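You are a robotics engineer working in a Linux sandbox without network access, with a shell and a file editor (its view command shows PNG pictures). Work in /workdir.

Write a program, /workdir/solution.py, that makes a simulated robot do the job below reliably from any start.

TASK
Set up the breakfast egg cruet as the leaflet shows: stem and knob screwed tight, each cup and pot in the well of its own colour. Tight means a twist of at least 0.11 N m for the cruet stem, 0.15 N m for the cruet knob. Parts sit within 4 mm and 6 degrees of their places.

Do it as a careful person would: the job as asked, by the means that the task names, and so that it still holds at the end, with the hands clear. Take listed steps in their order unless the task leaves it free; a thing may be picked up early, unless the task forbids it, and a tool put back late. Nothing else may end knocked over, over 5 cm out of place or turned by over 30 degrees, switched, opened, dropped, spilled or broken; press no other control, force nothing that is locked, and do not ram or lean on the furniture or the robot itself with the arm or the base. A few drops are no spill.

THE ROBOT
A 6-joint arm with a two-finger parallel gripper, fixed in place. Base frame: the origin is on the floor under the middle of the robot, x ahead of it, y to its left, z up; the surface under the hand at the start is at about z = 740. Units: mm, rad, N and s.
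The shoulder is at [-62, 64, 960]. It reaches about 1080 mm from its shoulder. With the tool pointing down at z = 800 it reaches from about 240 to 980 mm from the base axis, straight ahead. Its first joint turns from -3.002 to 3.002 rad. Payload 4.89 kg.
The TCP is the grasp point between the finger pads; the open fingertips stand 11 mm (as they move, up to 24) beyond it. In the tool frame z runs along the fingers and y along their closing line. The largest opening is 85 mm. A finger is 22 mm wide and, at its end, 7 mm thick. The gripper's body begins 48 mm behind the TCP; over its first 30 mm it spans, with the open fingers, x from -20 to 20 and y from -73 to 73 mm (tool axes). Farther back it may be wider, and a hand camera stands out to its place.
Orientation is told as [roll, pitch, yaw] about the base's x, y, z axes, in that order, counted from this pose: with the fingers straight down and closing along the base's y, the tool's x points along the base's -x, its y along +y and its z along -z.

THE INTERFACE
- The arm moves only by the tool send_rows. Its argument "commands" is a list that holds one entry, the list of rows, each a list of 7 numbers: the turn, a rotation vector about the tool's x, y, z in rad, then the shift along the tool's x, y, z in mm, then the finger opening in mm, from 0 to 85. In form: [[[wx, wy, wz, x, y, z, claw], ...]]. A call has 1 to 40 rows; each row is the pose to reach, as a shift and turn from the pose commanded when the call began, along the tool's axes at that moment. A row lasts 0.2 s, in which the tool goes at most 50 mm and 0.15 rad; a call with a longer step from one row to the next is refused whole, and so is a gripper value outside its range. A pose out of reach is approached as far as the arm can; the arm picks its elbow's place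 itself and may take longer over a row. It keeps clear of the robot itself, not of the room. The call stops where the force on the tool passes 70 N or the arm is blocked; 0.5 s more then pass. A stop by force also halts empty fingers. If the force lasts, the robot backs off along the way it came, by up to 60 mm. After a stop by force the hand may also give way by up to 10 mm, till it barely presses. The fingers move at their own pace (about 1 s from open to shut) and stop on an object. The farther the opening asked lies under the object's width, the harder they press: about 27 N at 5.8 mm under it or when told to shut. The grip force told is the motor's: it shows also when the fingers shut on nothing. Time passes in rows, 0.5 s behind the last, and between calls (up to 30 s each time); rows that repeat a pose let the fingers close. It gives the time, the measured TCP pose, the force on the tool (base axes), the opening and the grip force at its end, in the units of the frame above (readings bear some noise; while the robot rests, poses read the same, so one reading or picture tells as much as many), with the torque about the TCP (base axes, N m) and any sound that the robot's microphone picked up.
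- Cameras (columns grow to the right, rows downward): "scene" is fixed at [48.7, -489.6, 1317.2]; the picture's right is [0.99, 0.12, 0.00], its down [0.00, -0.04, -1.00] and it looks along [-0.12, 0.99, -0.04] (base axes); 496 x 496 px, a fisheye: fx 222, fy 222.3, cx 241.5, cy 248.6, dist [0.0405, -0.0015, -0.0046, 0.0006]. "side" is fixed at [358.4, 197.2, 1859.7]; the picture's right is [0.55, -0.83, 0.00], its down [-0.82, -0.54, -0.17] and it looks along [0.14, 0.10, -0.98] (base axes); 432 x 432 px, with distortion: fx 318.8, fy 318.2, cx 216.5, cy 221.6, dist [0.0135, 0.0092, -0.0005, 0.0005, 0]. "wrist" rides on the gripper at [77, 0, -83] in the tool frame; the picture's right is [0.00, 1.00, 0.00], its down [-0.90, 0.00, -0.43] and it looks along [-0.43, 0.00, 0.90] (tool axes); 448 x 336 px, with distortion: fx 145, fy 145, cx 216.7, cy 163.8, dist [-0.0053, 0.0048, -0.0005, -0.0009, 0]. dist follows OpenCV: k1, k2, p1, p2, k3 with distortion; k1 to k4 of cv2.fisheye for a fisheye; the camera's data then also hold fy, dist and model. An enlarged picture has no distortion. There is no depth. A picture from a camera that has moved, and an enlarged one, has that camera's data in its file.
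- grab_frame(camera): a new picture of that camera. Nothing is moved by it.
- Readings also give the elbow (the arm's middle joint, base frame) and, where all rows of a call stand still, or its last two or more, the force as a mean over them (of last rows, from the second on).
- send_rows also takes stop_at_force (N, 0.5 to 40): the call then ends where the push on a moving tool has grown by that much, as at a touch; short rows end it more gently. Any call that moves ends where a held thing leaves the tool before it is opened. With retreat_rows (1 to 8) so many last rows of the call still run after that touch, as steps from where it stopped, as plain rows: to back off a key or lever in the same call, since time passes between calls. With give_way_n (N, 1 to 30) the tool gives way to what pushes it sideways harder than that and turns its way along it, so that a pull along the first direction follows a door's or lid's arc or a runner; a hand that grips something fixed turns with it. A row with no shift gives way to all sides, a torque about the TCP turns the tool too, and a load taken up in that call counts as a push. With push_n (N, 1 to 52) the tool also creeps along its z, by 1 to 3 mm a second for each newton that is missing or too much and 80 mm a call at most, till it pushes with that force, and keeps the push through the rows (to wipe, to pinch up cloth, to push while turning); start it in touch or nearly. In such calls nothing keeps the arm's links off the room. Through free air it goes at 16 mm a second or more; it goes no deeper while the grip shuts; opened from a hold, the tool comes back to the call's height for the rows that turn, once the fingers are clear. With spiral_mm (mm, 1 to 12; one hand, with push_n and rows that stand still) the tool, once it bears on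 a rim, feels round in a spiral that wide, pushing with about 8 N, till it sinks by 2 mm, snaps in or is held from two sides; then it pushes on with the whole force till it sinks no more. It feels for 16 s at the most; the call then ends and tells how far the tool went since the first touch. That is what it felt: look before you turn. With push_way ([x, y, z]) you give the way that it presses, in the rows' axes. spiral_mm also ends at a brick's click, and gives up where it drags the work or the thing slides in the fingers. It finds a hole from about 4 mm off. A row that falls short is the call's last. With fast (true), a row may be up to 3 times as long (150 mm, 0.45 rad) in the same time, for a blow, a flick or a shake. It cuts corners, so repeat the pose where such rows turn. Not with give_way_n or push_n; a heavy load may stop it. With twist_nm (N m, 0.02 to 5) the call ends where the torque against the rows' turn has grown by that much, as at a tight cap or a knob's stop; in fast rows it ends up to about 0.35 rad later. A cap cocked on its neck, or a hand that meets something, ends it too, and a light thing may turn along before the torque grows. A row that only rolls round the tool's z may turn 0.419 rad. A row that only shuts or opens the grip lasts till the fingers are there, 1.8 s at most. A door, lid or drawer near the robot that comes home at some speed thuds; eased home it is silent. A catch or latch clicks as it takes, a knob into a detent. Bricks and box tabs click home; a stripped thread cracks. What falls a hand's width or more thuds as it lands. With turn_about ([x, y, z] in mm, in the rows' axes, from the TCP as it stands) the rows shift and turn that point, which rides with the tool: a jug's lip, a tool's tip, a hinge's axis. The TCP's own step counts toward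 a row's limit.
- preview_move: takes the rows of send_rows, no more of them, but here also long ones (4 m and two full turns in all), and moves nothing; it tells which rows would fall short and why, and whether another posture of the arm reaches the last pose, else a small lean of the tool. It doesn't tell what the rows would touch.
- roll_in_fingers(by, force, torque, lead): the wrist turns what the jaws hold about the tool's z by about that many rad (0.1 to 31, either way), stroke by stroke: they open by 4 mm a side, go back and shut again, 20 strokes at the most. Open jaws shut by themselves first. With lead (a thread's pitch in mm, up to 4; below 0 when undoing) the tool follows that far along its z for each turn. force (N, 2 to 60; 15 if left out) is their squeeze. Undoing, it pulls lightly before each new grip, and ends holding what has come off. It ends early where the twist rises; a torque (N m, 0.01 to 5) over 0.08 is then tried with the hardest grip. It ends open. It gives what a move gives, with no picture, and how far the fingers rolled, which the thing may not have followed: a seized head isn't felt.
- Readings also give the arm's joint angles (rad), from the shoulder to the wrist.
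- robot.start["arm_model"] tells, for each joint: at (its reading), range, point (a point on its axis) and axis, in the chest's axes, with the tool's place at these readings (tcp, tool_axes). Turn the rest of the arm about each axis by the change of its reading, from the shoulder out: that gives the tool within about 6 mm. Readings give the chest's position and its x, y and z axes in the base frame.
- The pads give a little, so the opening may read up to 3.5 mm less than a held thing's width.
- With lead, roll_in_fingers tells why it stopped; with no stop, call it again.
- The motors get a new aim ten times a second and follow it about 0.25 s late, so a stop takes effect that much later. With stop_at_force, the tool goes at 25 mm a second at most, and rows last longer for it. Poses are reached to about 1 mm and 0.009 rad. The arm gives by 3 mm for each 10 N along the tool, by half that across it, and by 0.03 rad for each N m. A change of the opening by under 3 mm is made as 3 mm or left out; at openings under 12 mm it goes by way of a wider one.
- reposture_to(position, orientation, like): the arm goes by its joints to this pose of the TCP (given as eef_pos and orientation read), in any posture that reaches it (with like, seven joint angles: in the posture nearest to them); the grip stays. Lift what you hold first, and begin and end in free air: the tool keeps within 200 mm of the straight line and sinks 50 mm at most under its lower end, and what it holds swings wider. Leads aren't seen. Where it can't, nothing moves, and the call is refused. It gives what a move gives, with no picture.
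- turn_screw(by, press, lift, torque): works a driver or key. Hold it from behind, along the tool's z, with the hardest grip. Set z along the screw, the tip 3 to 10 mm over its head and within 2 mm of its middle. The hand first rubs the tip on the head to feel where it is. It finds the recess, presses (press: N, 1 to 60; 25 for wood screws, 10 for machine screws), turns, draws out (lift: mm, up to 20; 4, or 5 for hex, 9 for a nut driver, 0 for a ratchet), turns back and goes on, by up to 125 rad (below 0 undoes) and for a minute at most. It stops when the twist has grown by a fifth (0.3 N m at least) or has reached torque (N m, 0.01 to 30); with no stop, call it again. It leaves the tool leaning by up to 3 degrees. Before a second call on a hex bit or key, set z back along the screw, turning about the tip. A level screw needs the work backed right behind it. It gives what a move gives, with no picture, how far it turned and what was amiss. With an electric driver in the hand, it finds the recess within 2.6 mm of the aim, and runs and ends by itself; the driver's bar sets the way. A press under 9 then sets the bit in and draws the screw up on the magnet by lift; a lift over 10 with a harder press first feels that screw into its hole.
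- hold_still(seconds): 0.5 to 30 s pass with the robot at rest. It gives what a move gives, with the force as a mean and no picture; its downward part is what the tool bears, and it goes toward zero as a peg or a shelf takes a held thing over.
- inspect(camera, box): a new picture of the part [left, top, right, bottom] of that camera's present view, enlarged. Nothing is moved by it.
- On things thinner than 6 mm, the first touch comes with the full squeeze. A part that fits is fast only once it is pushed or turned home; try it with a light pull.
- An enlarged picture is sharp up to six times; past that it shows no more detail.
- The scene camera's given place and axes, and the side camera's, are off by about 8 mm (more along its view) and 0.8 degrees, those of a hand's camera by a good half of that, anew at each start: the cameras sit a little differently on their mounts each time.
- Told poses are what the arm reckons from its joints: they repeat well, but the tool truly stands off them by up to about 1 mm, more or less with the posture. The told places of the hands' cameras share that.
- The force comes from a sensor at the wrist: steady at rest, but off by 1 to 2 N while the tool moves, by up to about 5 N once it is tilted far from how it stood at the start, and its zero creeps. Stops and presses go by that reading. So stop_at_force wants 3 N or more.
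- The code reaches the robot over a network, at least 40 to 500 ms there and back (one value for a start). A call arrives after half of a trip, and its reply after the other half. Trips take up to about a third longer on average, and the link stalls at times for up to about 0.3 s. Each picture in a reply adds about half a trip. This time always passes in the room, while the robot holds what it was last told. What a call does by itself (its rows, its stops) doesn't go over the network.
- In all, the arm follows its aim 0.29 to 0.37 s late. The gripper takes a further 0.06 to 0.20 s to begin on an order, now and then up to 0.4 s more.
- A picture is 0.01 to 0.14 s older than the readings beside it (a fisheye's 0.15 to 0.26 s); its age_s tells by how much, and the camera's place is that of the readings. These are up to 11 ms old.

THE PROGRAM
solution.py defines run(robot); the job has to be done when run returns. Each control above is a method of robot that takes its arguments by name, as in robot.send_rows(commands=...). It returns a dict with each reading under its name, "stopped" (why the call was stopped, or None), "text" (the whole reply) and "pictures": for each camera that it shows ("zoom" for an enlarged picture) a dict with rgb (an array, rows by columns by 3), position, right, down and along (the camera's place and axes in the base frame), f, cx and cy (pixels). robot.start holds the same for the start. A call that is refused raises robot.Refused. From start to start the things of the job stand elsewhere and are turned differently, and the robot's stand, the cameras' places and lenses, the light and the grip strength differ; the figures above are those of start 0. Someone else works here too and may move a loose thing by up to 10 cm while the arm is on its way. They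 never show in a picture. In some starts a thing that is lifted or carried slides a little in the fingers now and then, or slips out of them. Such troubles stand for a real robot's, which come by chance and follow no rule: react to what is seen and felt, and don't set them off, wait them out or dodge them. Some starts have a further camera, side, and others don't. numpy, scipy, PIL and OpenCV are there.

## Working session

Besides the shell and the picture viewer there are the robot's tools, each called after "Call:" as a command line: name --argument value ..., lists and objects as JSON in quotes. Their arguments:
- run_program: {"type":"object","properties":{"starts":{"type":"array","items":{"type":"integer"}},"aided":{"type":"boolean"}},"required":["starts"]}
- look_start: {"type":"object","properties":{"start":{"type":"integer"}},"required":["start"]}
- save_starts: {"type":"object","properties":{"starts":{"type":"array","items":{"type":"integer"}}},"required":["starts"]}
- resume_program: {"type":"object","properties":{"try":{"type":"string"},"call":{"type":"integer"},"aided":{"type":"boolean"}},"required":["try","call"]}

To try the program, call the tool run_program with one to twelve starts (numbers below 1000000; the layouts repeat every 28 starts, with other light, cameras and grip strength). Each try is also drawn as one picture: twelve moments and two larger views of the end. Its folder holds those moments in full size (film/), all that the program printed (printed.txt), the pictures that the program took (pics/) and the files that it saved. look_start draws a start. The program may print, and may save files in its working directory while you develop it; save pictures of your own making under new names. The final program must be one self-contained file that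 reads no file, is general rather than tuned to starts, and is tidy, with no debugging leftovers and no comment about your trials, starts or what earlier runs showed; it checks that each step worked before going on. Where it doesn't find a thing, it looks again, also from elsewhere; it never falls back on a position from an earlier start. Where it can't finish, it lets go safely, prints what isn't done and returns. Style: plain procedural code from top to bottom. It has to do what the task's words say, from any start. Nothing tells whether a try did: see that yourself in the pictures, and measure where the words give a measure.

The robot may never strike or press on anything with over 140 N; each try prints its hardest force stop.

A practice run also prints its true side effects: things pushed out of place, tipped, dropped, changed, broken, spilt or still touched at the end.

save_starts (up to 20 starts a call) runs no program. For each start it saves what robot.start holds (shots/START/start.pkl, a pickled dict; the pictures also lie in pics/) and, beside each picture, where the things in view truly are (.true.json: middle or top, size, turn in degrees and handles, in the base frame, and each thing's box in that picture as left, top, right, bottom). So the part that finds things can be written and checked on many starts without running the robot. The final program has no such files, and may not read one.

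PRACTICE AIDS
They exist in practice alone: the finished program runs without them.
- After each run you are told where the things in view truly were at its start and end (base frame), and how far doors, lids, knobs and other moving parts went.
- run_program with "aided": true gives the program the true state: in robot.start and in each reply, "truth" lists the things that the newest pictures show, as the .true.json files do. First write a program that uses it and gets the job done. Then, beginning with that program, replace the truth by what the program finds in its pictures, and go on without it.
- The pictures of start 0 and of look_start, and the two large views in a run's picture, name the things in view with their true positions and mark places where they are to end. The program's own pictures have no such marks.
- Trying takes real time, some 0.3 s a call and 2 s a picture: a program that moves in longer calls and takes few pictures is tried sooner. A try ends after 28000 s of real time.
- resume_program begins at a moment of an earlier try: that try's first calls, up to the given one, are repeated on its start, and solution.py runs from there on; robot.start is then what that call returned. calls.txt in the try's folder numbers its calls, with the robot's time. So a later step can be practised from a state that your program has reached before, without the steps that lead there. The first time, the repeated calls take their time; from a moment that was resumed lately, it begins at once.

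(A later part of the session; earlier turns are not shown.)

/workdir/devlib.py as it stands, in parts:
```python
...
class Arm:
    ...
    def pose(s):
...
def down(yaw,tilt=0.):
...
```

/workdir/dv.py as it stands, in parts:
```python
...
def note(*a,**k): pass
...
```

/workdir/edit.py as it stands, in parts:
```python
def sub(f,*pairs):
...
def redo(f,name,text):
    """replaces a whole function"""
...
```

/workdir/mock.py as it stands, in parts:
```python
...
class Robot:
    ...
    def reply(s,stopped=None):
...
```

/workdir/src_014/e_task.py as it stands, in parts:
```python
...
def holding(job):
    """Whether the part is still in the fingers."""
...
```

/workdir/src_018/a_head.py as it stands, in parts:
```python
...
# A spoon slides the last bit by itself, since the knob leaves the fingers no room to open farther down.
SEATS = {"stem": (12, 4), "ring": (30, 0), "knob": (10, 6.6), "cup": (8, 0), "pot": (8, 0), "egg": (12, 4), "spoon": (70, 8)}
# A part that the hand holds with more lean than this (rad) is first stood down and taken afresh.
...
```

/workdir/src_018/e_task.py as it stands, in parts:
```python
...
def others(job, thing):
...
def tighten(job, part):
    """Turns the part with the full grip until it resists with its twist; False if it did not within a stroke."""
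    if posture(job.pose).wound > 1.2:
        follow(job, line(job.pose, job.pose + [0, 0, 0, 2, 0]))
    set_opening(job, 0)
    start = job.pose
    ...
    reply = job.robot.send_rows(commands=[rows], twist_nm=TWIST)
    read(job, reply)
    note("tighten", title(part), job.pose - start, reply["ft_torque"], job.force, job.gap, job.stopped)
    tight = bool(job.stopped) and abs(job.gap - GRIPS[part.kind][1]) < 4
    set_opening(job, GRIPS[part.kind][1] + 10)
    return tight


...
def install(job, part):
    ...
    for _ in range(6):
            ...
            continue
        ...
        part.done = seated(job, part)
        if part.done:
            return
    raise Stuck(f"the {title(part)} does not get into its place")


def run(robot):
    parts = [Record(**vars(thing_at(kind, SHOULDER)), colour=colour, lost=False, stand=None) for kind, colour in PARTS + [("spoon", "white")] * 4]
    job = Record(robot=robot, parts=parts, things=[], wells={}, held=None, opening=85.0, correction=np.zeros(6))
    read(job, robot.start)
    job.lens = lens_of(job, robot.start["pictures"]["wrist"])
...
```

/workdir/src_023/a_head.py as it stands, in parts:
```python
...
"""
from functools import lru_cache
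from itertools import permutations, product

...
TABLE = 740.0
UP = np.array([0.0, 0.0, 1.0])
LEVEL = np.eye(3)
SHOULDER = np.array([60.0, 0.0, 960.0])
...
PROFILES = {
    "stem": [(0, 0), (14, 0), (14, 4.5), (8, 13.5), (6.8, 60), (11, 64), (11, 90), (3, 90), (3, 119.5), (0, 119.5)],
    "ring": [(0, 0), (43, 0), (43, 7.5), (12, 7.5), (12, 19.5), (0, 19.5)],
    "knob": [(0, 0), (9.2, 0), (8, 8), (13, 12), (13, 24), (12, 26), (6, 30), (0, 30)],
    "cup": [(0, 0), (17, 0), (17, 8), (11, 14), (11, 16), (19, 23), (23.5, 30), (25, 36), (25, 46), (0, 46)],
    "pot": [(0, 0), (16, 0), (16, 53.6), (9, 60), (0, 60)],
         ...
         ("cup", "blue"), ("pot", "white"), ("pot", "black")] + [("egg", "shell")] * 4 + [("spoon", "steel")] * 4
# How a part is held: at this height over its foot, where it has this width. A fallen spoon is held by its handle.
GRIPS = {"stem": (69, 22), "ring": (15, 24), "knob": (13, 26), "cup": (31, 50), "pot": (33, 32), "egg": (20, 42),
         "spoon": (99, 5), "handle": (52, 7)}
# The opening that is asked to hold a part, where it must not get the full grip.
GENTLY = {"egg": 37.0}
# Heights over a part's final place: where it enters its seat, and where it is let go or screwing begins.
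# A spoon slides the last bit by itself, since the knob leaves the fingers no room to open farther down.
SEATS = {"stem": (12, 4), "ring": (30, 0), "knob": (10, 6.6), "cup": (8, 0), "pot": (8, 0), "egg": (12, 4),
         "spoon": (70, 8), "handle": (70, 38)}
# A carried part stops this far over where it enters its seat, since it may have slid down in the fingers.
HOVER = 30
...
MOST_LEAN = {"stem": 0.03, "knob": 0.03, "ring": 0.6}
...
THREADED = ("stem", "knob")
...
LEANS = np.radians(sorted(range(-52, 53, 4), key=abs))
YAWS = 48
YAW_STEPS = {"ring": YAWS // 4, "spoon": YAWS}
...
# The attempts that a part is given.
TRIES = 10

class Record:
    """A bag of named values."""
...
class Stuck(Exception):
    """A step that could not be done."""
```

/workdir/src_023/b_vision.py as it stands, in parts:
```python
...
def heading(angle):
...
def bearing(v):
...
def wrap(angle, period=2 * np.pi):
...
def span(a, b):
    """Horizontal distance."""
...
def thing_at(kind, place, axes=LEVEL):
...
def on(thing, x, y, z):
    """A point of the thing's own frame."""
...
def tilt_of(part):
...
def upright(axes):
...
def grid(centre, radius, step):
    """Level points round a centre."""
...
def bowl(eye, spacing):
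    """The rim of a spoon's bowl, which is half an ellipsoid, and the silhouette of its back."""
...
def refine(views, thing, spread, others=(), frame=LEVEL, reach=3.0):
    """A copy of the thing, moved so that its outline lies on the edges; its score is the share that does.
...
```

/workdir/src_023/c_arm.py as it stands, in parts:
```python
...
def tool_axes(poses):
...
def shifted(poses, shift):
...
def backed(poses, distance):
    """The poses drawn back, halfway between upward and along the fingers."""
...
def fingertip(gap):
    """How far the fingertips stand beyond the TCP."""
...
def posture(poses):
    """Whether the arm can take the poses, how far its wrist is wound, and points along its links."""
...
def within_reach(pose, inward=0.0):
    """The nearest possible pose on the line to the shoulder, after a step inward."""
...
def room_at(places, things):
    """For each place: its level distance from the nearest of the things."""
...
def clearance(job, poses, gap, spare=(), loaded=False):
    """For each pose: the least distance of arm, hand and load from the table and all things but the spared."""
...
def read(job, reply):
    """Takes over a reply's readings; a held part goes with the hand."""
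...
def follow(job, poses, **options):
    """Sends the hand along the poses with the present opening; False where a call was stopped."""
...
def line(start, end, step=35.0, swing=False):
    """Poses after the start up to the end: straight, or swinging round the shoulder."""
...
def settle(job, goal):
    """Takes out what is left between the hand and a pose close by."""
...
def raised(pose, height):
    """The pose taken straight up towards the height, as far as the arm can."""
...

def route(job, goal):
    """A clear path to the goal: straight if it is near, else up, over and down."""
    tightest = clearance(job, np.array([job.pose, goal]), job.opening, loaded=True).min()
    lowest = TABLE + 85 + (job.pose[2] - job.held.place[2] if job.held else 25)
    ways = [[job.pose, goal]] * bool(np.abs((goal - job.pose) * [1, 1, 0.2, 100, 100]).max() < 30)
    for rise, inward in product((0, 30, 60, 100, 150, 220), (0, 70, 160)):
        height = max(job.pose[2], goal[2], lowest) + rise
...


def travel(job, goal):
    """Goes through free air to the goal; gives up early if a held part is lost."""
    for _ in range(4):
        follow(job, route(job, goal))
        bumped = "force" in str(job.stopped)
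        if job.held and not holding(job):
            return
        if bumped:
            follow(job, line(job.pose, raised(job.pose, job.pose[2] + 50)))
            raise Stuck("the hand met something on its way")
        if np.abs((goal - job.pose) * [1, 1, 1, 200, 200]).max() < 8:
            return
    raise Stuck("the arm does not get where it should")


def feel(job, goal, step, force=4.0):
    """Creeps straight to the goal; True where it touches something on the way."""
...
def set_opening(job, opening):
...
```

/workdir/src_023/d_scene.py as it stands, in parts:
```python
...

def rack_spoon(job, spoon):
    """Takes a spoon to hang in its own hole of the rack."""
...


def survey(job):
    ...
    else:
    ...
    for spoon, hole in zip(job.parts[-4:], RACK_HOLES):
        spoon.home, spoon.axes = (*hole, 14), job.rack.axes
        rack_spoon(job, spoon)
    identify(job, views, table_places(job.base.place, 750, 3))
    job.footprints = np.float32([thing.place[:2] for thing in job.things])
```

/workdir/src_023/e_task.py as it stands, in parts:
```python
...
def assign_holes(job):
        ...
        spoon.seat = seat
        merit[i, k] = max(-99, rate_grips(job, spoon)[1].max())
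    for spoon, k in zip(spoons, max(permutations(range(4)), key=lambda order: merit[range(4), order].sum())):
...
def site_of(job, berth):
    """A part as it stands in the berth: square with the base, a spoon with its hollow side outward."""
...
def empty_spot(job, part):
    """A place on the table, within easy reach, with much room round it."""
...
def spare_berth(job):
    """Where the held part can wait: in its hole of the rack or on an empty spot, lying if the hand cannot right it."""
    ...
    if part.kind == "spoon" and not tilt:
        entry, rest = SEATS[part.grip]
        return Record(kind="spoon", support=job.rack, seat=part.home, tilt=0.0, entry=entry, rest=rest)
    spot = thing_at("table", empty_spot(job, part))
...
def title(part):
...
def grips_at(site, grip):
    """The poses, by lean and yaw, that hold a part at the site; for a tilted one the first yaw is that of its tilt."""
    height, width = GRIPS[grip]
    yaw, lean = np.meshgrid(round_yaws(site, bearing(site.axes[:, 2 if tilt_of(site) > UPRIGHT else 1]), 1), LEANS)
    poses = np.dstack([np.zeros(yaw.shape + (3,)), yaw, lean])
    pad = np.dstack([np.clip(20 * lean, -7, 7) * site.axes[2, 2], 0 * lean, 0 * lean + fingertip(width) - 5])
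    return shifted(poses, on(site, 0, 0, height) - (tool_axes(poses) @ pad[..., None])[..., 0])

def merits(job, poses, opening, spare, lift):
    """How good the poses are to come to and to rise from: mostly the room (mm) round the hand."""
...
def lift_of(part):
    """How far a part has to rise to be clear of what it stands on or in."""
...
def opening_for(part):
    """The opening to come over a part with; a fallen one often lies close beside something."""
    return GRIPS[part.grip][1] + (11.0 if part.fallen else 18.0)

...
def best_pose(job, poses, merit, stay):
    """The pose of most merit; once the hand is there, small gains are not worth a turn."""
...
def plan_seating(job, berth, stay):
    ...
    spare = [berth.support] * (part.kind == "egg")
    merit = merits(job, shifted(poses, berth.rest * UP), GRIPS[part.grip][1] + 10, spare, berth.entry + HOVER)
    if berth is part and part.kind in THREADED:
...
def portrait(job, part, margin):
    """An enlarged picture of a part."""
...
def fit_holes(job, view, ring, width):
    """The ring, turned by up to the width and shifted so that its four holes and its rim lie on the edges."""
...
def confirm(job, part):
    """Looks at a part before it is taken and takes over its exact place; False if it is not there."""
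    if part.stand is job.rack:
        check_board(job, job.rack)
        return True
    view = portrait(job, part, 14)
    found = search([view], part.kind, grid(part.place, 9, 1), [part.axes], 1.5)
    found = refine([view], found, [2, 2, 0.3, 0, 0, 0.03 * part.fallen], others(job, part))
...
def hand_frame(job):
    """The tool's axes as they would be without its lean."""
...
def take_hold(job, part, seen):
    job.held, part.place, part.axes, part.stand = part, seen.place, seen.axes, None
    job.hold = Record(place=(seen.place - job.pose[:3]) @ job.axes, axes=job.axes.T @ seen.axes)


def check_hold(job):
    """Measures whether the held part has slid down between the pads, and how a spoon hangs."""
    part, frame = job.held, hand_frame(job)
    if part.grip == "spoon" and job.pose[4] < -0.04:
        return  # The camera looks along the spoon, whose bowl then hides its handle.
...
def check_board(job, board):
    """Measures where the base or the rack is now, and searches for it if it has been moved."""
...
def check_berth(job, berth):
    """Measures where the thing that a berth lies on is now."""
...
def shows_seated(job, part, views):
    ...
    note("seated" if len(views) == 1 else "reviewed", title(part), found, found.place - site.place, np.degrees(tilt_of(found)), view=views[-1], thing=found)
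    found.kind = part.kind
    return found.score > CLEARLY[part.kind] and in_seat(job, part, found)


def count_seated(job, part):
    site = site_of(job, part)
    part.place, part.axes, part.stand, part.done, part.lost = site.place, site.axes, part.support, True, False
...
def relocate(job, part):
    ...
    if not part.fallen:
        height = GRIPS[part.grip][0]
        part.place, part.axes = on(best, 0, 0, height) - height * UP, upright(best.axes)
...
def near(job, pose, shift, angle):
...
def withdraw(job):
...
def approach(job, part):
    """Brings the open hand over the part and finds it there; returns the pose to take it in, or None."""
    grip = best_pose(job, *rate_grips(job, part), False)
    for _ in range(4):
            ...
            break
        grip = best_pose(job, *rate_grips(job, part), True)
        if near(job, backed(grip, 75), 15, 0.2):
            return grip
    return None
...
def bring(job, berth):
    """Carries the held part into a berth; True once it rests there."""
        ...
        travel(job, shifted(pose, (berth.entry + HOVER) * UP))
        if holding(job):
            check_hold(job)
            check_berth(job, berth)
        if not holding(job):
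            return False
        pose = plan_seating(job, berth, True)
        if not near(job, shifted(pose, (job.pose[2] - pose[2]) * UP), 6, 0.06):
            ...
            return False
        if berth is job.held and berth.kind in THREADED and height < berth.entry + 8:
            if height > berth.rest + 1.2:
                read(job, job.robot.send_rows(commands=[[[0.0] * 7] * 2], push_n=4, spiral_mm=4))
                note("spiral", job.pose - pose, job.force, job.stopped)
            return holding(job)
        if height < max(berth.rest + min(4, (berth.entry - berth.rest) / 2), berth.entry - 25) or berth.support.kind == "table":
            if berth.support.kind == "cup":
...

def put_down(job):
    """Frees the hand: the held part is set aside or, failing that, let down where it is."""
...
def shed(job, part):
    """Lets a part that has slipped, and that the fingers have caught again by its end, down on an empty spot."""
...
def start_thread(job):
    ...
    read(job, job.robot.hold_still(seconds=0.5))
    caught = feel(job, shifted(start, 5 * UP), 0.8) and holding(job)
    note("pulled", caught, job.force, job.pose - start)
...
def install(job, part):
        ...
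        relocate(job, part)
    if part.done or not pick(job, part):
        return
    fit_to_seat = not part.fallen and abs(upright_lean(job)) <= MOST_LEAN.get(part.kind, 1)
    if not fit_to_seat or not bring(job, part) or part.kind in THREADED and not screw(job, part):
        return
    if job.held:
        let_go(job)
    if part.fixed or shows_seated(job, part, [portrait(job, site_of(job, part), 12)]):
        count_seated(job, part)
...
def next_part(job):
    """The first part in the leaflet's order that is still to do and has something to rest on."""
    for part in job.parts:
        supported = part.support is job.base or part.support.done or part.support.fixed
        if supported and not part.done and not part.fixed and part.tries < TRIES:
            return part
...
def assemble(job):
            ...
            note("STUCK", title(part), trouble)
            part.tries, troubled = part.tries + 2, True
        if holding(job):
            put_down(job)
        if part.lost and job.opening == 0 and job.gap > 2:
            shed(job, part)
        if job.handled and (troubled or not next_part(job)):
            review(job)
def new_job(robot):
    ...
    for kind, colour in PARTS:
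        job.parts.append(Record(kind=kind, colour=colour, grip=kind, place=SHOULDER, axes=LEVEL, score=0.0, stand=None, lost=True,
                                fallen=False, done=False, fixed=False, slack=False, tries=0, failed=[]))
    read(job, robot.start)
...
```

```bash
cd /workdir && cat > /tmp/e1.py <<'EOF'
from edit import *
import re
sub('a',("from functools import lru_cache\n","from collections import namedtuple\nfrom functools import lru_cache\n"),
('''# How a part is held: at this height over its foot, where it has this width. A fallen spoon is held by its handle.
GRIPS = {"stem": (69, 22), "ring": (15, 24), "knob": (13, 26), "cup": (31, 50), "pot": (33, 32), "egg": (20, 42),
         "spoon": (99, 5), "handle": (52, 7)}
# The opening that is asked to hold a part, where it must not get the full grip.
GENTLY = {"egg": 37.0}
''','''# A grip holds a part at a height over its foot, where it has a width, with the closing line so many degrees off square.
# The first grip of a kind is the usual one, and a fallen spoon is taken by its handle. The others are makeshifts.
Grip = namedtuple("Grip", "height width skew", defaults=[0])
BOWL, HANDLE = Grip(99, 5), Grip(52, 7)
GRIPS = {
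    "stem": [Grip(69, 22), Grip(40, 15), Grip(105, 6)],
    "ring": [Grip(15, 24)],
    "knob": [Grip(13, 26), Grip(15, 30, 90)],
    "cup": [Grip(31, 50), Grip(23, 55, 90)],
    "pot": [Grip(33, 32), Grip(12, 32), Grip(48, 32), Grip(30, 60, 90)],
    "egg": [Grip(20, 42), Grip(26, 46, 30), Grip(26, 46, -30), Grip(27, 52, 60), Grip(27, 52, -60), Grip(28, 55, 90)],
    "spoon": [BOWL, HANDLE, Grip(34, 7), Grip(10, 7), Grip(100, 22)],
}
# An egg must not get the full grip: the fingers are sent only this far under its width.
EGG_SQUEEZE = 5.0
'''),
('''         "spoon": (70, 8), "handle": (70, 38)}''','''         "spoon": (70, 8)}'''),
("TRIES = 10","TRIES = 16"))

redo('c','holding','''
def check_grip(job):
    """Raises Stuck where the held part has left the fingers, or has slid till they hold it by a narrow end."""
    part = job.held
    if job.stopped and "force" not in job.stopped:
        set_opening(job, job.opening)
    if job.gap < job.opening + 1.0:
        note("LOST", title(part), job.gap, job.pose)
        job.held, part.lost, part.slipped = None, True, True
        raise Stuck("it slipped out of the fingers")
    if job.gap < 0.8 * part.grip.width - 2.8 and not job.hold.loose:
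        job.hold.loose, job.hold.place = True, job.hold.place - 30 * UP @ job.axes
        raise Stuck("it slid in the fingers")
''')
sub('c',('''        read(job, reply)
        if job.stopped or np.linalg''','''        read(job, reply)
        if job.held:
            check_grip(job)
        if reply["stopped"] or np.linalg'''),
('''def route(job, goal):
    """A clear path to the goal: straight if it is near, else up, over and down."""
    tightest = clearance(job, np.array([job.pose, goal]), job.opening, loaded=True).min()
    lowest = TABLE + 85 + (job.pose[2] - job.held.place[2] if job.held else 25)
    ways = [[job.pose, goal]] * bool(np.abs((goal - job.pose) * [1, 1, 0.2, 100, 100]).max() < 30)
''','''def low_route(job, goal):
    """A path that carries the held part no higher than the things on its way need, or None."""
    path = np.vstack([job.pose, line(job.pose, goal, 22.0, swing=True)])
    heights = TABLE + 60 + 15 * np.arange(22)
    ladder = shifted(path[:, None].repeat(len(heights), 1), (heights - path[:, 2:3])[..., None] * UP).reshape(-1, 5)
    lowest = ladder[:, 2] + (tool_axes(ladder) @ job.hold.place)[:, 2]
    clear = posture(ladder).possible & (clearance(job, ladder, job.opening, loaded=True) > HOVER + 3) & (lowest > TABLE + 62)
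    clear = clear.reshape(len(path), -1)
    needed, rows = heights[clear.argmax(1)], np.arange(len(path))
    needed[[0, -1]] = np.maximum(needed[[0, -1]], [job.pose[2], goal[2]])
    path[:, 2] = (needed - 18 * np.abs(rows[:, None] - rows)).max(1)
    if clear.any(1).all() and posture(path).possible.all():
        return [*line(job.pose, path[0], 25.0), *path[1:], *line(path[-1], goal, 25.0), goal]
    return None


def route(job, goal):
    """A clear path to the goal: straight if it is near, else up, over and down."""
    ways = [[job.pose, goal]] * bool(np.abs((goal - job.pose) * [1, 1, 0.2, 100, 100]).max() < 30)
    if job.held and not ways and not any(part.lost for part in job.parts) and (path := low_route(job, goal)):
        return path
    tightest = clearance(job, np.array([job.pose, goal]), job.opening, loaded=True).min()
    lowest = TABLE + 85 + (job.pose[2] - job.held.place[2] if job.held else 25)
'''))
redo('c','travel','''
def travel(job, goal):
    """Goes through free air to the goal."""
    for _ in range(4):
        follow(job, route(job, goal))
        if "force" in str(job.stopped):
            follow(job, line(job.pose, raised(job.pose, job.pose[2] + 50)))
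            raise Stuck("the hand met something on its way")
        if np.abs((goal - job.pose) * [1, 1, 1, 200, 200]).max() < 8:
            return
    raise Stuck("the arm does not get where it should")
''')

redo('d','rack_spoon','')
sub('d',('''        spoon.home, spoon.axes = (*hole, 14), job.rack.axes
        rack_spoon(job, spoon)
''','''        spoon.home, spoon.stand, spoon.lost = (*hole, 14), job.rack, False
        spoon.place, spoon.axes = on(job.rack, *spoon.home), job.rack.axes
'''))

# ---- task
sub('e',('''        entry, rest = SEATS[part.grip]
        return Record(kind="spoon", support=job.rack, seat=part.home, tilt=0.0, entry=entry, rest=rest)''',
'''        return Record(kind="spoon", support=job.rack, seat=part.home, tilt=0.0, entry=70, rest=max(8, 90 - part.grip.height))'''),
("    height, width = GRIPS[grip]\n    yaw, lean","    yaw, lean"),
("fingertip(width) - 5])\n    return shifted(poses, on(site, 0, 0, height)","fingertip(grip.width) - 5])\n    return shifted(poses, on(site, 0, 0, grip.height)"),
("    return GRIPS[part.grip][1] + (11.0 if part.fallen else 18.0)","    return part.grip.width + (11.0 if part.fallen else 18.0)"),
)
redo('e','rate_grips','''
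def is_makeshift(part):
    return part.grip not in (GRIPS[part.kind][0], HANDLE)


def rate_grips(job, part):
    """The poses to take the part in with its grip, and how good each is for taking it and for what is to follow."""
    width, grips = part.grip.width, grips_at(part, part.grip)
    rise = np.zeros(grips.shape[:2])
    if part.fallen or part.kind == "egg" or part.kind == "spoon" and part.stand is not job.rack:
        rise = np.clip(2.8 - clearance(job, grips.reshape(-1, 5), width, [part]), 0, 8).reshape(rise.shape)
    grips = shifted(grips, rise[..., None] * UP)
    merit = merits(job, grips, opening_for(part), [part], lift_of(part)) - 0.5 * rise
    for failed in part.failed:
        merit -= 5 * (np.abs(wrap(grips[..., 3] - failed[3], np.pi)) < 0.4) * (span(grips, failed) < 40)
    if part.fallen:
        tilt, ways = tilt_of(part), heading(np.arange(YAWS) * 2 * np.pi / YAWS - np.radians(part.grip.skew))
        righted = np.abs(wrap(LEANS[:, None] + np.arctan2(np.sin(tilt) * ways[:, 0], np.cos(tilt))))
        if not is_makeshift(part):
            merit += (12 * (righted <= LEANS.max()) + 12 * (1 - righted / np.pi)) * (merit > -14)
        merit[:, np.abs(np.sin(tilt) * ways[:, 1]) > 0.12] = -np.inf
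        return grips.reshape(-1, 5), merit.ravel()
    if part.kind == "spoon":
        merit[:, np.arange(YAWS) % (YAWS // 2) != YAWS // 4] = -np.inf
        merit[LEANS < 0] -= 6
    merit[np.abs(LEANS) > MOST_LEAN.get(part.kind, 1)] -= 4
    if part.kind not in THREADED:
        step = YAW_STEPS.get(part.kind, 1)
        spare = [part] + [part.support] * (part.kind == "egg")
        later = merits(job, shifted(grips_at(site_of(job, part), part.grip), part.rest * UP), width + 10, spare, part.entry + HOVER)
        merit += np.tile(later.reshape(len(LEANS), -1, step).max(1), YAWS // step)
    return grips.reshape(-1, 5), merit.ravel()


def choose_grip(job, part):
    """Gives the part the grip that suits how it lies; returns the poses for that and their merits."""
    options = []
    for grip in [grip for grip in GRIPS[part.kind] if grip is not BOWL] if part.fallen else GRIPS[part.kind][:1]:
        part.grip = grip
        options.append((grip, *rate_grips(job, part)))
    part.grip, poses, merit = max(options, key=lambda option: option[2].max())
    return poses, merit


def in_the_way(job, part):
    """The cup, pot or egg to set aside because it hems in a part that has slipped or fallen, or None."""
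    if not (part.fallen or part.slipped) or choose_grip(job, part)[1].max() > -12:
        return None
    spine = np.linspace(part.place, on(part, 0, 0, PROFILES[part.kind][-1][1]), 8)
    free = [other for other in others(job, part, *[other.stand for other in job.parts]) if other.kind in ("cup", "pot", "egg")]
    nearest = min(free, key=lambda other: room_at(spine, [other]).min(), default=None)
    return nearest if nearest and room_at(spine, [nearest]).min() < 55 else None
''')
sub('e',("GRIPS[part.grip][1] + 10, spare, berth.entry + HOVER)","part.grip.width + 10, spare, berth.entry + HOVER)"),
('''    if part.stand is job.rack:
        check_board(job, job.rack)
        return True
''','''    if part.stand is job.rack:
        check_board(job, job.rack)
    if part.kind == "spoon" and not part.fallen:
        return True
'''),
('''    job.hold = Record(place=(seen.place - job.pose[:3]) @ job.axes, axes=job.axes.T @ seen.axes)''',
'''    job.hold = Record(place=(seen.place - job.pose[:3]) @ job.axes, axes=job.axes.T @ seen.axes, loose=is_makeshift(part))'''),
('''    if part.grip == "spoon" and job.pose[4] < -0.04:''','''    if part.grip is BOWL and job.pose[4] < -0.04:'''),
('''    found.kind = part.kind
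    return found.score''','''    found.kind = part.kind
    if part.kind == "ring" and not part.fixed:
        twists = [bearing(fit_holes(job, view, found, 0.78).axes[:, 0] @ site.axes) for view in views]
        note("ring twists", np.degrees(wrap(np.array(twists), np.pi / 2)))
        found.score *= np.median(np.abs(wrap(np.array(twists), np.pi / 2))) < 0.05
    return found.score'''),
)
redo('e','let_go','''
def let_go(job, part):
    """Opens the fingers and draws back; a spoon turns as it slides down, so it is squared once more by its bowl."""
    again, job.held = job.held and part.grip is BOWL, None
    opening = min(85, max(job.gap, part.grip.width) + 10)
    for step in [opening, 0, opening] if again else [opening]:
        set_opening(job, step)
    withdraw(job)
''')
sub('e',("    grip = best_pose(job, *rate_grips(job, part), False)","    grip = best_pose(job, *choose_grip(job, part), False)"),
('''        grip = best_pose(job, *rate_grips(job, part), True)
        if near(job, backed(grip, 75), 15, 0.2):
''','''        grip = best_pose(job, *choose_grip(job, part), True)
        if near(job, backed(grip, 75), 15, 0.2):
            job.opening = opening_for(part)
'''))
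redo('e','pick','''
def close_on(job, part, grip):
    """Feels its way to the pose and shuts the fingers there; True if they then hold something as wide as the part."""
    follow(job, [*line(job.pose, backed(grip, 45)), backed(grip, 45)])
    settle(job, backed(grip, 45))
    touched = feel(job, grip, 5.0)
    if touched and not near(job, grip, 3, 0.1):
        note("touched on the way", title(part), job.pose - grip, job.stopped)
        return False
    settle(job, shifted(job.pose, UP) if touched else grip)
    set_opening(job, part.grip.width - EGG_SQUEEZE if part.kind == "egg" else 0)
    note("closed", title(part), part.grip, job.gap, job.pose - grip, job.force, touched)
    narrowest = job.opening + 1.5 if is_makeshift(part) else part.grip.width - 3
    return narrowest < job.gap < part.grip.width + 3


def draw_out(job):
    """Takes the held part out from under the ring or the rack, where a fallen one may have come to lie."""
    steps = grid(np.zeros(3), 90, 10)
    ends = shifted(np.tile(job.pose, (len(steps), 1)), steps)
    room = np.minimum(clearance(job, ends, job.opening, loaded=True), clearance(job, shifted(ends, -steps / 2), job.opening))
    end = ends[np.argmax(np.minimum(room, 3) - 0.02 * span(ends, job.pose))]
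    note("draw out", end - job.pose, room.max())
    if span(end, job.pose) > 1:
        feel(job, end, 3.0, 6.0)


def pick(job, part):
    """Takes the part and lifts it clear; False if it has to be tried again."""
    grip = approach(job, part)
    if grip is None:
        return False
    job.handled, part.done = True, False
    if close_on(job, part, grip):
        off_centre = job.axes[:, 1] * ((on(part, 0, 0, part.grip.height) - job.pose[:3]) @ job.axes[:, 1])
        take_hold(job, part, thing_at(part.kind, part.place - off_centre, part.axes))
        if part.kind != "spoon" and not part.fallen:
            view = portrait(job, part, 10)
            found = refine([view], part, [1.5, 0.2, 0, 0, 0, 0], frame=hand_frame(job), reach=3.5)
            note("taken", title(part), found, (found.place - part.place) @ hand_frame(job), view=view, thing=found)
            take_hold(job, part, found)
        grip, part.slipped = job.pose, False
        if not feel(job, shifted(grip, lift_of(part) * UP), 5.0, 12.0) or "force" not in str(job.stopped):
            draw_out(job)
            return True
        settle(job, grip)
    note("BAD GRIP", title(part), job.gap, job.stopped)
    part.lost, part.failed = True, part.failed + [grip]
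    if job.opening < part.grip.width:
        let_go(job, part)
    else:
        withdraw(job)
    return False
''')
sub('e',('''        if holding(job):
            check_hold(job)
            check_berth(job, berth)
        if not holding(job):
            return False
''','''        check_hold(job)
        check_berth(job, berth)
'''),('''        if not holding(job):
            return False
        if berth is job.held''','''        if berth is job.held'''),
('''spiral_mm=4))
                note("spiral", job.pose - pose, job.force, job.stopped)
            return holding(job)''','''spiral_mm=3))
                note("spiral", job.pose - pose, job.force, job.stopped)
            return True'''),
("berth.entry - 25) or","berth.entry - (18 if berth.kind == \"ring\" else 25)) or"))
redo('e','put_down','''
def let_down(job):
    """Lowers the held part till it touches something and lets go; it then has to be found again."""
    part = job.held
    feel(job, np.r_[job.pose[:2], TABLE + 27, job.pose[3:]], 3.0)
    part.lost = True
    let_go(job, part)


def put_down(job):
    """Sets the held part aside: into a spare berth or, if it is not held squarely, on an empty spot as it hangs."""
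    part = job.held
    if job.hold.loose:
        spot = empty_spot(job, part) + (70 + job.pose[2] - part.place[2]) * UP
        travel(job, within_reach(np.r_[spot, bearing(spot - SHOULDER), job.pose[4]]))
        let_down(job)
    elif bring(job, berth := spare_berth(job)):
        let_go(job, part)
        part.lost = part.fallen or part.kind == "spoon"
        if not part.lost:
            part.place, part.axes = berth.support.place, upright(part.axes)


def free_hand(job):
    """Puts down what the hand holds: aside if that can be done, else where it is."""
    for way in (put_down, put_down, let_down, let_down):
        try:
            if job.held:
                way(job)
        except (Stuck, job.robot.Refused) as trouble:
            print(f"Trouble putting a part down: {trouble}.")
            note("STUCK", "putting down", trouble)
''')
redo('e','shed','')
sub('e',("0.8) and holding(job)","0.8)"),
('''    if part.done or not pick(job, part):
        return
''','''    if part.done:
        return
    if neighbour := in_the_way(job, part):
        note("making room", title(neighbour))
        pick(job, neighbour)
        return
    if not pick(job, part):
        return
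'''),
("    if job.held:\n        let_go(job)\n","    if job.held:\n        let_go(job, part)\n"),
('''    """The first part in the leaflet's order that is still to do and has something to rest on."""
    for part in job.parts:
        supported = part.support is job.base or part.support.done or part.support.fixed
        if supported and''','''    """A part that has fallen, else the first in the leaflet's order that is still to do and has something to rest on."""
    for part in sorted(job.parts, key=lambda part: not part.fallen):
        supported = part.support is job.base or part.support.done or part.support.fixed
        if (supported or part.fallen) and'''),
('''            part.tries, troubled = part.tries + 2, True
        if holding(job):
            put_down(job)
        if part.lost and job.opening == 0 and job.gap > 2:
            shed(job, part)
''','''            part.tries, troubled = part.tries + 1, True
        free_hand(job)
'''),
("grip=kind, place=SHOULDER, axes=LEVEL, score=0.0, stand=None, lost=True,\n                                fallen=False, done=False, fixed=False, slack=False, tries=0, failed=[]))",
 "grip=GRIPS[kind][0], place=SHOULDER, axes=LEVEL, score=0.0, stand=None,\n                                lost=True, slipped=False, fallen=False, done=False, fixed=False, slack=False, tries=0, failed=[]))"),
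)
s=open('/workdir/src/e_task.py').read()
s=s.replace("GRIPS[part.grip][1]","part.grip.width").replace("GRIPS[part.grip][0]","part.grip.height")
open('/workdir/src/e_task.py','w').write(s)
EOF
PYTHONPATH=/workdir python3 /tmp/e1.py && grep -n "holding\|rack_spoon\|GENTLY\|\"handle\"\|GRIPS\[" src/*.py; grep -n -B3 -A3 "^def survey" src/d_scene.py; cat dv.py
```

```text
src/e_task.py:108:    return part.grip not in (GRIPS[part.kind][0], HANDLE)
src/e_task.py:143:    for grip in [grip for grip in GRIPS[part.kind] if grip is not BOWL] if part.fallen else GRIPS[part.kind][:1]:
src/e_task.py:408:    part.grip = "handle" if part.fallen and part.kind == "spoon" else part.kind
src/e_task.py:689:        job.parts.append(Record(kind=kind, colour=colour, grip=GRIPS[kind][0], place=SHOULDER, axes=LEVEL, score=0.0, stand=None,
239-    return True
240-
241-
242:def survey(job):
243-    """Finds everything on the table; a part that stays unseen is looked for again when its turn comes."""
244-    find_base(job)
245-    views = []
import glob,pickle,json,time,sys
src=''.join(open(f).read() for f in sorted(glob.glob('/workdir/src/*.py')))
def note(*a,**k): pass
exec(compile(src,'solution_src','exec'))
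from truth import truth
from sheet import sheet
np.set_printoptions(suppress=True,linewidth=200,precision=2)
def draw(view,things,scale=2,col=(0,255,0),im=None,others=(),flip=False):
    if im is None: im=cv2.resize(view.rgb[...,::-1],None,fx=scale,fy=scale,interpolation=cv2.INTER_CUBIC)
    for t in things:
        for u in (project(view,visible_outline(view,t,others)[0])+.5)*scale-.5:
            if abs(u).max()<5000: cv2.circle(im,tuple((u*16).astype(int).tolist()),10,col,-1,cv2.LINE_AA,4)
    return im[::-1,::-1].copy() if flip else im
def shots(run): return {n:p for n,p,*_ in pickle.load(open(f'/workdir/runs/{run}/shots.pkl','rb'))}
def views(run,c=np.zeros(6),gap=85):
    return {n:make_view(Record(pose=np.array(pos),axes=Rotation.from_euler('xyz',ori).as_matrix()@np.diag([-1.,1,-1]),gap=gap,correction=c),p) for n,p,pos,ori in pickle.load(open(f'/workdir/runs/{run}/shots.pkl','rb')) if n!='grip'}
def ortho(v,thing,z,half,px=3):
    x,y=np.meshgrid(np.arange(-half[0],half[0],1/px),np.arange(half[1],-half[1],-1/px))
    P=thing.place+np.dstack([x,y,0*x+z])@thing.axes.T
    return sample(v.rgb,project(v,P))[...,::-1].copy()
def survey_run(s): return sorted(glob.glob(f'/workdir/runs/01[012]_start{s}'))[-1].split('/')[-1]
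def pic(run,k,c=np.zeros(6)):
    f=f'/workdir/runs/{run}/pics/{k:03d}_zoom'
    p=json.load(open(f+'.json')); p['rgb']=cv2.imread(f+'.png')[...,::-1].copy()
    left,_,right=np.linalg.svd(np.column_stack([p["right"],p["down"],p["along"]]))
    v=Record(rgb=p['rgb'],f=float(p['f']),centre=np.array([p['cx'],p['cy']],float),told_eye=np.array(p['position'],float),told_axes=left@right)
    v.free=np.zeros(v.rgb.shape[:2],np.uint8); v.free[3:-3,3:-3]=255
    return mount(v,c)
```

```bash
cd /workdir && ls runs | cut -c1-3 | uniq -c | tail -8; grep -h -c " close " runs/020*/log.txt | tr '\n' ' '; echo; grep " close " runs/02[0-3]*/log.txt | sed 's/  */ /g; s/runs.//; s/.log.txt:/ /' | awk '{k=$1" "$5; n[k]++; if (n[k]<=2) print}' | cut -c1-170
```

```text
      1 016
     12 017
     10 018
     12 019
     12 020
      1 021
      4 022
     12 023
15 28 6 8 37 16 4 0 13 28 14 21 
020_start60 c99 t302 close ring <ring [778.4 275.6 739.3] yaw -69.5 s 0.81> 0.20 #7 | true-seen [-0.4 0.4 0.7] tilt 0 yaw 70.0
020_start60 c406 t968 close white pot <pot [571.5 317.4 750.3] yaw 138.6 s 0.42> 90.47 #68 | true-seen [-31.3 -59.9 54. ] tilt 114 yaw 131.0
020_start60 c420 t1018 close white pot <pot [599.2 355.8 732.7] yaw 90.0 s 0.42> 1.37 #73 | true-seen [-38.7 -76.3 41.3] tilt 114 yaw 131.0
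020_start60 c600 t1535 close green cup <cup [582.9 266.8 750.2] yaw 38.0 s 0.27> 20.01 #111 | true-seen [-3.1 1.2 5.2] tilt 17 yaw 87.0
020_start60 c729 t1967 close green cup <cup [583. 266. 752.6] yaw 37.6 s 0.27> 19.06 #131 | true-seen [-3.8 1.7 2.6] tilt 17 yaw 87.0
020_start60 c1237 t3407 close spoon <spoon [524.9 256.3 764.9] yaw -157.0 s 0.46> 2.11 #221 | true-seen [-3.2 -9. 21.1] tilt 0 yaw 35.0
020_start60 c1252 t3468 close spoon <spoon [398.2 211.2 745.4] yaw -74.4 s 0.55> 90.53 #225 | true-seen [-0.4 5.4 10.1] tilt 102 yaw -67.0
020_start63 c97 t325 close ring <ring [846. 275.6 739.2] yaw -69.5 s 0.87> 0.44 #7 | true-seen [1.1 0.4 0.8] tilt 0 yaw -35.0
020_start63 c312 t923 close black pot <pot [448.2 421.2 739.6] yaw 90.0 s 0.75> 1.00 #48 | true-seen [0.2 0.2 0.4] tilt 0 yaw 49.0
020_start63 c335 t977 close black pot <pot [391.6 336.8 755.3] yaw 82.2 s 0.62> 90.70 #53 | true-seen [-0.3 1.2 1.1] tilt 90 yaw 81.0
020_start63 c479 t1292 close egg <egg [498.1 72.1 769.3] yaw -11.0 s 0.56> 99.51 #83 | true-seen [2.1 1.7 0.3] tilt 51 yaw 160.0
020_start63 c493 t1349 close egg <egg [481.5 25. 763.5] yaw 146.4 s 0.67> 94.84 #87 | true-seen [-1.8 -1. 3.9] tilt 51 yaw 160.0
020_start63 c932 t2685 close spoon <spoon [337.2 441.3 741.5] yaw 29.8 s 0.68> 85.85 #199 | true-seen [-0. 0.8 0.3] tilt 87 yaw -146.0
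020_start65 c135 t382 close ring <ring [817.7 362.5 739.3] yaw -10.3 s 0.83> 0.60 #15 | true-seen [-0.7 -0.4 0.7] tilt 0 yaw -65.0
020_start65 c286 t861 close blue cup <cup [541.3 500.5 738.4] yaw -69.5 s 0.56> 0.91 #44 | true-seen [-0.3 0.1 1.6] tilt 0 yaw 171.0
020_start65 c302 t917 close blue cup <cup [503.3 349.3 732.3] yaw -69.5 s 0.33> 1.08 #49 | true-seen [-50.2 -88.9 17.7] tilt 0 yaw 8.0
020_start65 c398 t1118 close egg <egg [454.7 371.5 776.7] yaw -10.3 s 0.31> 2.35 #70 | true-seen [166.6 16.4 -36.4] tilt 0 yaw 34.0
020_start65 c412 t1179 close egg <egg [627.2 283.2 763.5] yaw 159.1 s 0.90> 95.50 #74 | true-seen [-1. 0. 0.2] tilt 96 yaw 157.0
020_start68 c64 t143 close stem <stem [724.7 -35.2 739.6] yaw -10.3 s 0.71> 0.34 #3 
020_start68 c180 t631 close red cup <cup [319.8 300.5 738.4] yaw -10.3 s 0.54> 1.09 #20 | true-seen [-0.4 0.8 1.6] tilt 0 yaw 65.0
020_start68 c194 t680 close red cup <cup [319.4 299.6 738.8] yaw -69.5 s 0.74> 0.52 #24 | true-seen [-0.4 1.2 1.2] tilt 0 yaw 65.0
020_start68 c243 t775 close yellow cup <cup [637.8 356.7 774.8] yaw 2.0 s 0.72> 90.47 #35 | true-seen [-0.6 1.2 0.4] tilt 91 yaw -175.0
020_start68 c571 t1391 close spoon <spoon [482.7 454.5 742.5] yaw 154.5 s 0.78> 87.59 #110 | true-seen [0.2 0.8 1. ] tilt 87 yaw 154.0
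020_start68 c600 t1453 close spoon <spoon [435.4 481. 744.4] yaw 132.4 s 0.76> 89.53 #115 | true-seen [-0.7 1.1 1.1] tilt 87 yaw 131.0
020_start69 c122 t358 close knob <knob [407.6 -93.2 757.5] yaw -144.2 s 0.44> 91.74 #12 
020_start69 c136 t406 close knob <knob [387. -88.7 752.2] yaw 132.2 s 0.80> 88.48 #16 
020_start69 c407 t1130 close white pot <pot [544.4 200.6 756.1] yaw -53.1 s 0.26> 93.32 #64 | true-seen [ 3.6 11.4 15.6] tilt 0 yaw 86.0
020_start69 c422 t1181 close white pot <pot [647.5 251.1 754.7] yaw 173.2 s 0.83> 89.19 #68 | true-seen [0.9 0.2 0.8] tilt 90 yaw 173.0
020_start69 c517 t1396 close black pot <pot [567.6 156.7 756.1] yaw 93.9 s 0.75> 91.68 #91 | true-seen [0.5 0.2 0.8] tilt 90 yaw 92.0
020_start69 c546 t1457 close black pot <pot [618.7 178.8 739.9] yaw -169.7 s 0.81> 0.51 #96 | true-seen [0.5 0.2 0.1] tilt 0 yaw 60.0
020_start69 c677 t1709 close egg <egg [ 396.3 -456. 738.9] yaw -169.8 s 0.80> 4.44 #122 | true-seen [-0.2 -0.3 1.5] tilt 0 yaw 80.0
020_start69 c700 t1788 close egg <egg [ 568.9 -309.4 758.5] yaw 135.8 s 0.47> 94.45 #127 | true-seen [-109.2 169.6 47.7] tilt 0 yaw -112.0
020_start71 c226 t735 close green cup <cup [466.5 352.5 774.3] yaw 39.9 s 0.40> 76.27 #27 | true-seen [0.4 0.8 1.3] tilt 75 yaw 46.0
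020_start71 c380 t1217 close green cup <cup [502.7 373. 733.1] yaw 89.9 s 0.29> 3.79 #55 | true-seen [-22.8 -36. 25. ] tilt 75 yaw 46.0
020_start71 c663 t2187 close blue cup <cup [313.5 561.2 751.6] yaw 139.9 s -0.17> 73.59 #100 | true-seen [-198.7 -53.1 4.9] tilt 180 yaw 1.0
020_start71 c677 t2236 close blue cup <cup [103.3 533.3 751.2] yaw 74.1 s 0.29> 76.74 #104 | true-seen [ 4.2 -2.2 6.6] tilt 180 yaw 1.0
020_start71 c1254 t3974 close spoon <spoon [501.6 333.6 789.6] yaw -129.0 s 0.42> 16.76 #215 | true-seen [ 4.8 1.9 15.8] tilt 17 yaw -148.0
020_start71 c1271 t4038 close spoon <spoon [638.6 318.5 745.6] yaw -36.7 s 0.50> 85.47 #219 | true-seen [-56.5 -23.9 93.8] tilt 0 yaw 138.0
020_start72 c191 t632 close yellow cup <cup [336. 526.6 738.7] yaw -110.5 s 0.87> 0.67 #21 | true-seen [-0.7 -0.6 1.3] tilt 0 yaw 155.0
020_start72 c334 t914 close egg <egg [717.6 244.1 765.6] yaw 151.4 s 0.54> 99.25 #49 | true-seen [-3.7 -6.1 6.9] tilt 0 yaw 54.0
020_start72 c349 t971 close egg <egg [728.2 262.7 739.4] yaw 90.0 s 0.94> 0.80 #53 | true-seen [-1. -0.9 0.9] tilt 0 yaw 54.0
020_start72 c517 t1328 close spoon <spoon [396.5 285.6 742.2] yaw -7.2 s 0.74> 86.42 #85 | true-seen [-0.9 -0.3 0.2] tilt 87 yaw -7.0
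020_start76 c95 t310 close ring <ring [924.2 241.5 739.4] yaw -110.5 s 0.89> 0.61 #6 | true-seen [-1.2 0.6 0.6] tilt 0 yaw -39.0
020_start76 c296 t845 close blue cup <cup [633.9 499. 757. ] yaw 140.4 s 0.29> 76.78 #46 | true-seen [13.8 27.7 0.8] tilt 75 yaw -49.0
020_start76 c310 t897 close blue cup <cup [669.1 565. 758.6] yaw -16.3 s 0.53> 77.99 #50 | true-seen [-0.7 0.6 -0.4] tilt 75 yaw -49.0
020_start76 c411 t1106 close black pot <pot [570.6 376.7 764.1] yaw 90.0 s -0.04> 2.93 #70 | true-seen [-33.2 153.6 -38.1] tilt 90 yaw 24.0
020_start76 c427 t1160 close black pot <pot [549.2 503.7 753.5] yaw -155.9 s 0.61> 88.11 #74 | true-seen [-0.9 -0.1 1.5] tilt 90 yaw 24.0
020_start76 c557 t1430 close egg <egg [467.6 91.3 765.5] yaw 178.5 s 0.91> 99.76 #99 | true-seen [-0.4 0.4 0.2] tilt 103 yaw 10.0
020_start76 c585 t1493 close egg <egg [414.6 437.2 762.7] yaw -55.4 s 0.94> 95.91 #104 | true-seen [-0.9 0.4 0.2] tilt 95 yaw 130.0
020_start76 c731 t1799 close spoon <spoon [384.3 536.3 741.8] yaw 5.8 s 0.83> 86.69 #133 | true-seen [-0.2 0.3 0.9] tilt 87 yaw 5.0
020_start77 c126 t389 close knob <knob [784.3 229.1 763.4] yaw -8.8 s 0.54> 91.09 #12 
020_start77 c141 t442 close knob <knob [781.2 212. 748.8] yaw -10.2 s 0.55> 1.73 #16 
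020_start77 c351 t952 close black pot <pot [340.1 543.9 754.7] yaw -102.0 s 0.62> 90.23 #68 | true-seen [ 6.2 -1.2 1.4] tilt 90 yaw -102.0
020_start77 c371 t1000 close black pot <pot [285. 601. 753.7] yaw 77.0 s 0.71> 88.86 #72 | true-seen [-0.2 -0.2 1.7] tilt 90 yaw -103.0
020_start77 c596 t1532 close spoon <spoon [546.7 338. 759. ] yaw 15.2 s 0.63> 86.16 #120 | true-seen [ 0.1 -0.1 1.1] tilt 87 yaw -161.0
020_start77 c665 t1641 close spoon <spoon [563.9 275.6 760.9] yaw 16.1 s 0.46> 89.29 #141 | true-seen [ 14.2 -49.3 2.4] tilt 87 yaw -161.0
020_start79 c131 t343 close knob <knob [683.1 435.9 762.7] yaw -169.7 s 0.00> 2.13 #12 
020_start79 c145 t388 close knob <knob [804.8 287.6 751.9] yaw -143.4 s 0.85> 87.78 #16 
020_start79 c304 t852 close yellow cup <cup [306.6 759.9 739. ] yaw -10.3 s 0.89> 0.21 #43 | true-seen [0.4 0. 1. ] tilt 0 yaw -48.0
020_start79 c472 t1153 close egg <egg [398.3 301.9 778.1] yaw 63.0 s 0.91> 24.63 #82 | true-seen [0.2 0.5 0.7] tilt 25 yaw 21.0
020_start79 c495 t1202 close egg <egg [293.8 210.7 764.2] yaw 19.5 s 0.54> 94.13 #86 | true-seen [ 1.9 1.3 -1.3] tilt 112 yaw -99.0
020_start79 c750 t1687 close spoon <spoon [561.5 328.5 756.7] yaw -25.1 s 0.38> 89.51 #140 | true-seen [ 24.2 -25. -3.2] tilt 103 yaw -88.0
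020_start79 c764 t1748 close spoon <spoon [504. 253.6 743.2] yaw 88.9 s 0.56> 86.68 #144 | true-seen [-0.9 -1.6 7.4] tilt 103 yaw -88.0
020_start80 c166 t616 close red cup <cup [467. 244.3 756.7] yaw -10.1 s -0.04> 4.13 #16 | true-seen [-26.2 31.3 -8.7] tilt 107 yaw 25.0
020_start80 c181 t669 close red cup <cup [546.5 220.1 754.6] yaw 54.3 s 0.29> 77.38 #21 | true-seen [-124.7 70. 11.4] tilt 107 yaw 25.0
020_start80 c679 t2328 close green cup <cup [376.7 690.3 731.4] yaw 90.0 s -0.00> 2.62 #121 | true-seen [ 32.5 111.7 8.6] tilt 0 yaw -177.0
020_start80 c693 t2379 close green cup <cup [408. 801.5 738.8] yaw -110.5 s 0.77> 0.33 #125 | true-seen [ 0.9 -0.6 1.2] tilt 0 yaw -177.0
020_start80 c742 t2484 close blue cup <cup [505.7 278.8 749. ] yaw -69.5 s 0.00> 0.75 #135 | true-seen [ 0.1 -0. 1. ] tilt 0 yaw 145.0
020_start80 c756 t2536 close blue cup <cup [585. 323.7 749.6] yaw 171.2 s 0.39> 78.09 #140 | true-seen [ 71.5 -62.9 18.6] tilt 0 yaw 43.0
020_start80 c861 t2827 close white pot <pot [375.6 692.4 739.8] yaw 90.0 s 0.88> 0.27 #162 | true-seen [ 0.3 -0.6 0.2] tilt 0 yaw 52.0
020_start80 c1000 t3124 close spoon <spoon [407. 589.7 742.2] yaw -11.6 s 0.80> 86.71 #191 | true-seen [ 0.5 -0.9 0.4] tilt 87 yaw -12.0
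020_start80 c1098 t3348 close spoon <spoon [514.6 237.2 760.3] yaw 53.7 s 0.81> 87.74 #210 | true-seen [-0. 0.3 1.4] tilt 87 yaw -168.0
023_start102 c118 t350 close knob <knob [941.6 114.9 758.5] yaw 12.9 s 0.53> 90.78 #11 
023_start102 c132 t396 close knob <knob [945.8 97.8 739.9] yaw 90.0 s 0.85> 0.27 #15 
023_start108 c115 t361 close knob <knob [691.2 7.9 745.7] yaw -104.2 s 0.45> 89.51 #13 
023_start108 c130 t412 close knob <knob [653.6 16.9 752.7] yaw 72.9 s 0.86> 89.53 #17 
023_start110 c90 t305 close ring <ring [884. 302.8 752. ] yaw 159.9 s 0.32> 22.38 #6 | true-seen [ 7.2 14.9 -11.3] tilt 0 yaw -147.0
023_start110 c105 t350 close ring <ring [893.8 320.2 739. ] yaw 90.0 s 0.87> 0.53 #10 | true-seen [-0.8 0.9 1. ] tilt 0 yaw -147.0
023_start84 c366 t1017 close spoon <spoon [374.1 291.9 743.7] yaw 27.2 s 0.28> 85.52 #70 | true-seen [ 93.4 -23.5 15.7] tilt 86 yaw 5.0
023_start84 c380 t1078 close spoon <spoon [495.4 174.1 760.9] yaw 79.5 s 0.58> 88.33 #74 | true-seen [ 1.7 -15. 1.4] tilt 86 yaw 5.0
023_start94 c165 t455 close knob <knob [656.6 239. 752.8] yaw 145.2 s 0.16> 93.32 #21 
023_start94 c195 t555 close knob <knob [594.4 439.9 749.6] yaw 119.3 s 0.53> 85.60 #27 
023_start96 c338 t1052 close egg <egg [999.8 165.6 739.3] yaw -69.5 s 0.97> 1.00 #62 | true-seen [-1. -0.2 1.1] tilt 0 yaw -33.0
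023_start96 c356 t1099 close egg <egg [950.1 128.4 772.8] yaw -21.1 s 0.42> 89.57 #67 | true-seen [-2.2 -7.6 -5. ] tilt 0 yaw 54.0
023_start99 c68 t164 close stem <stem [831.8 85.7 739.5] yaw -110.5 s 0.72> 0.22 #3 
023_start99 c259 t816 close white pot <pot [ 54. 580.9 756.3] yaw -107.4 s 0.32> 89.39 #42 | true-seen [ 0.6 -15.8 13.4] tilt 0 yaw -146.0
023_start99 c274 t865 close white pot <pot [ 26.2 574.1 739.7] yaw -110.5 s 0.76> 0.16 #46 | true-seen [-0.1 -0.1 0.3] tilt 0 yaw -146.0
```

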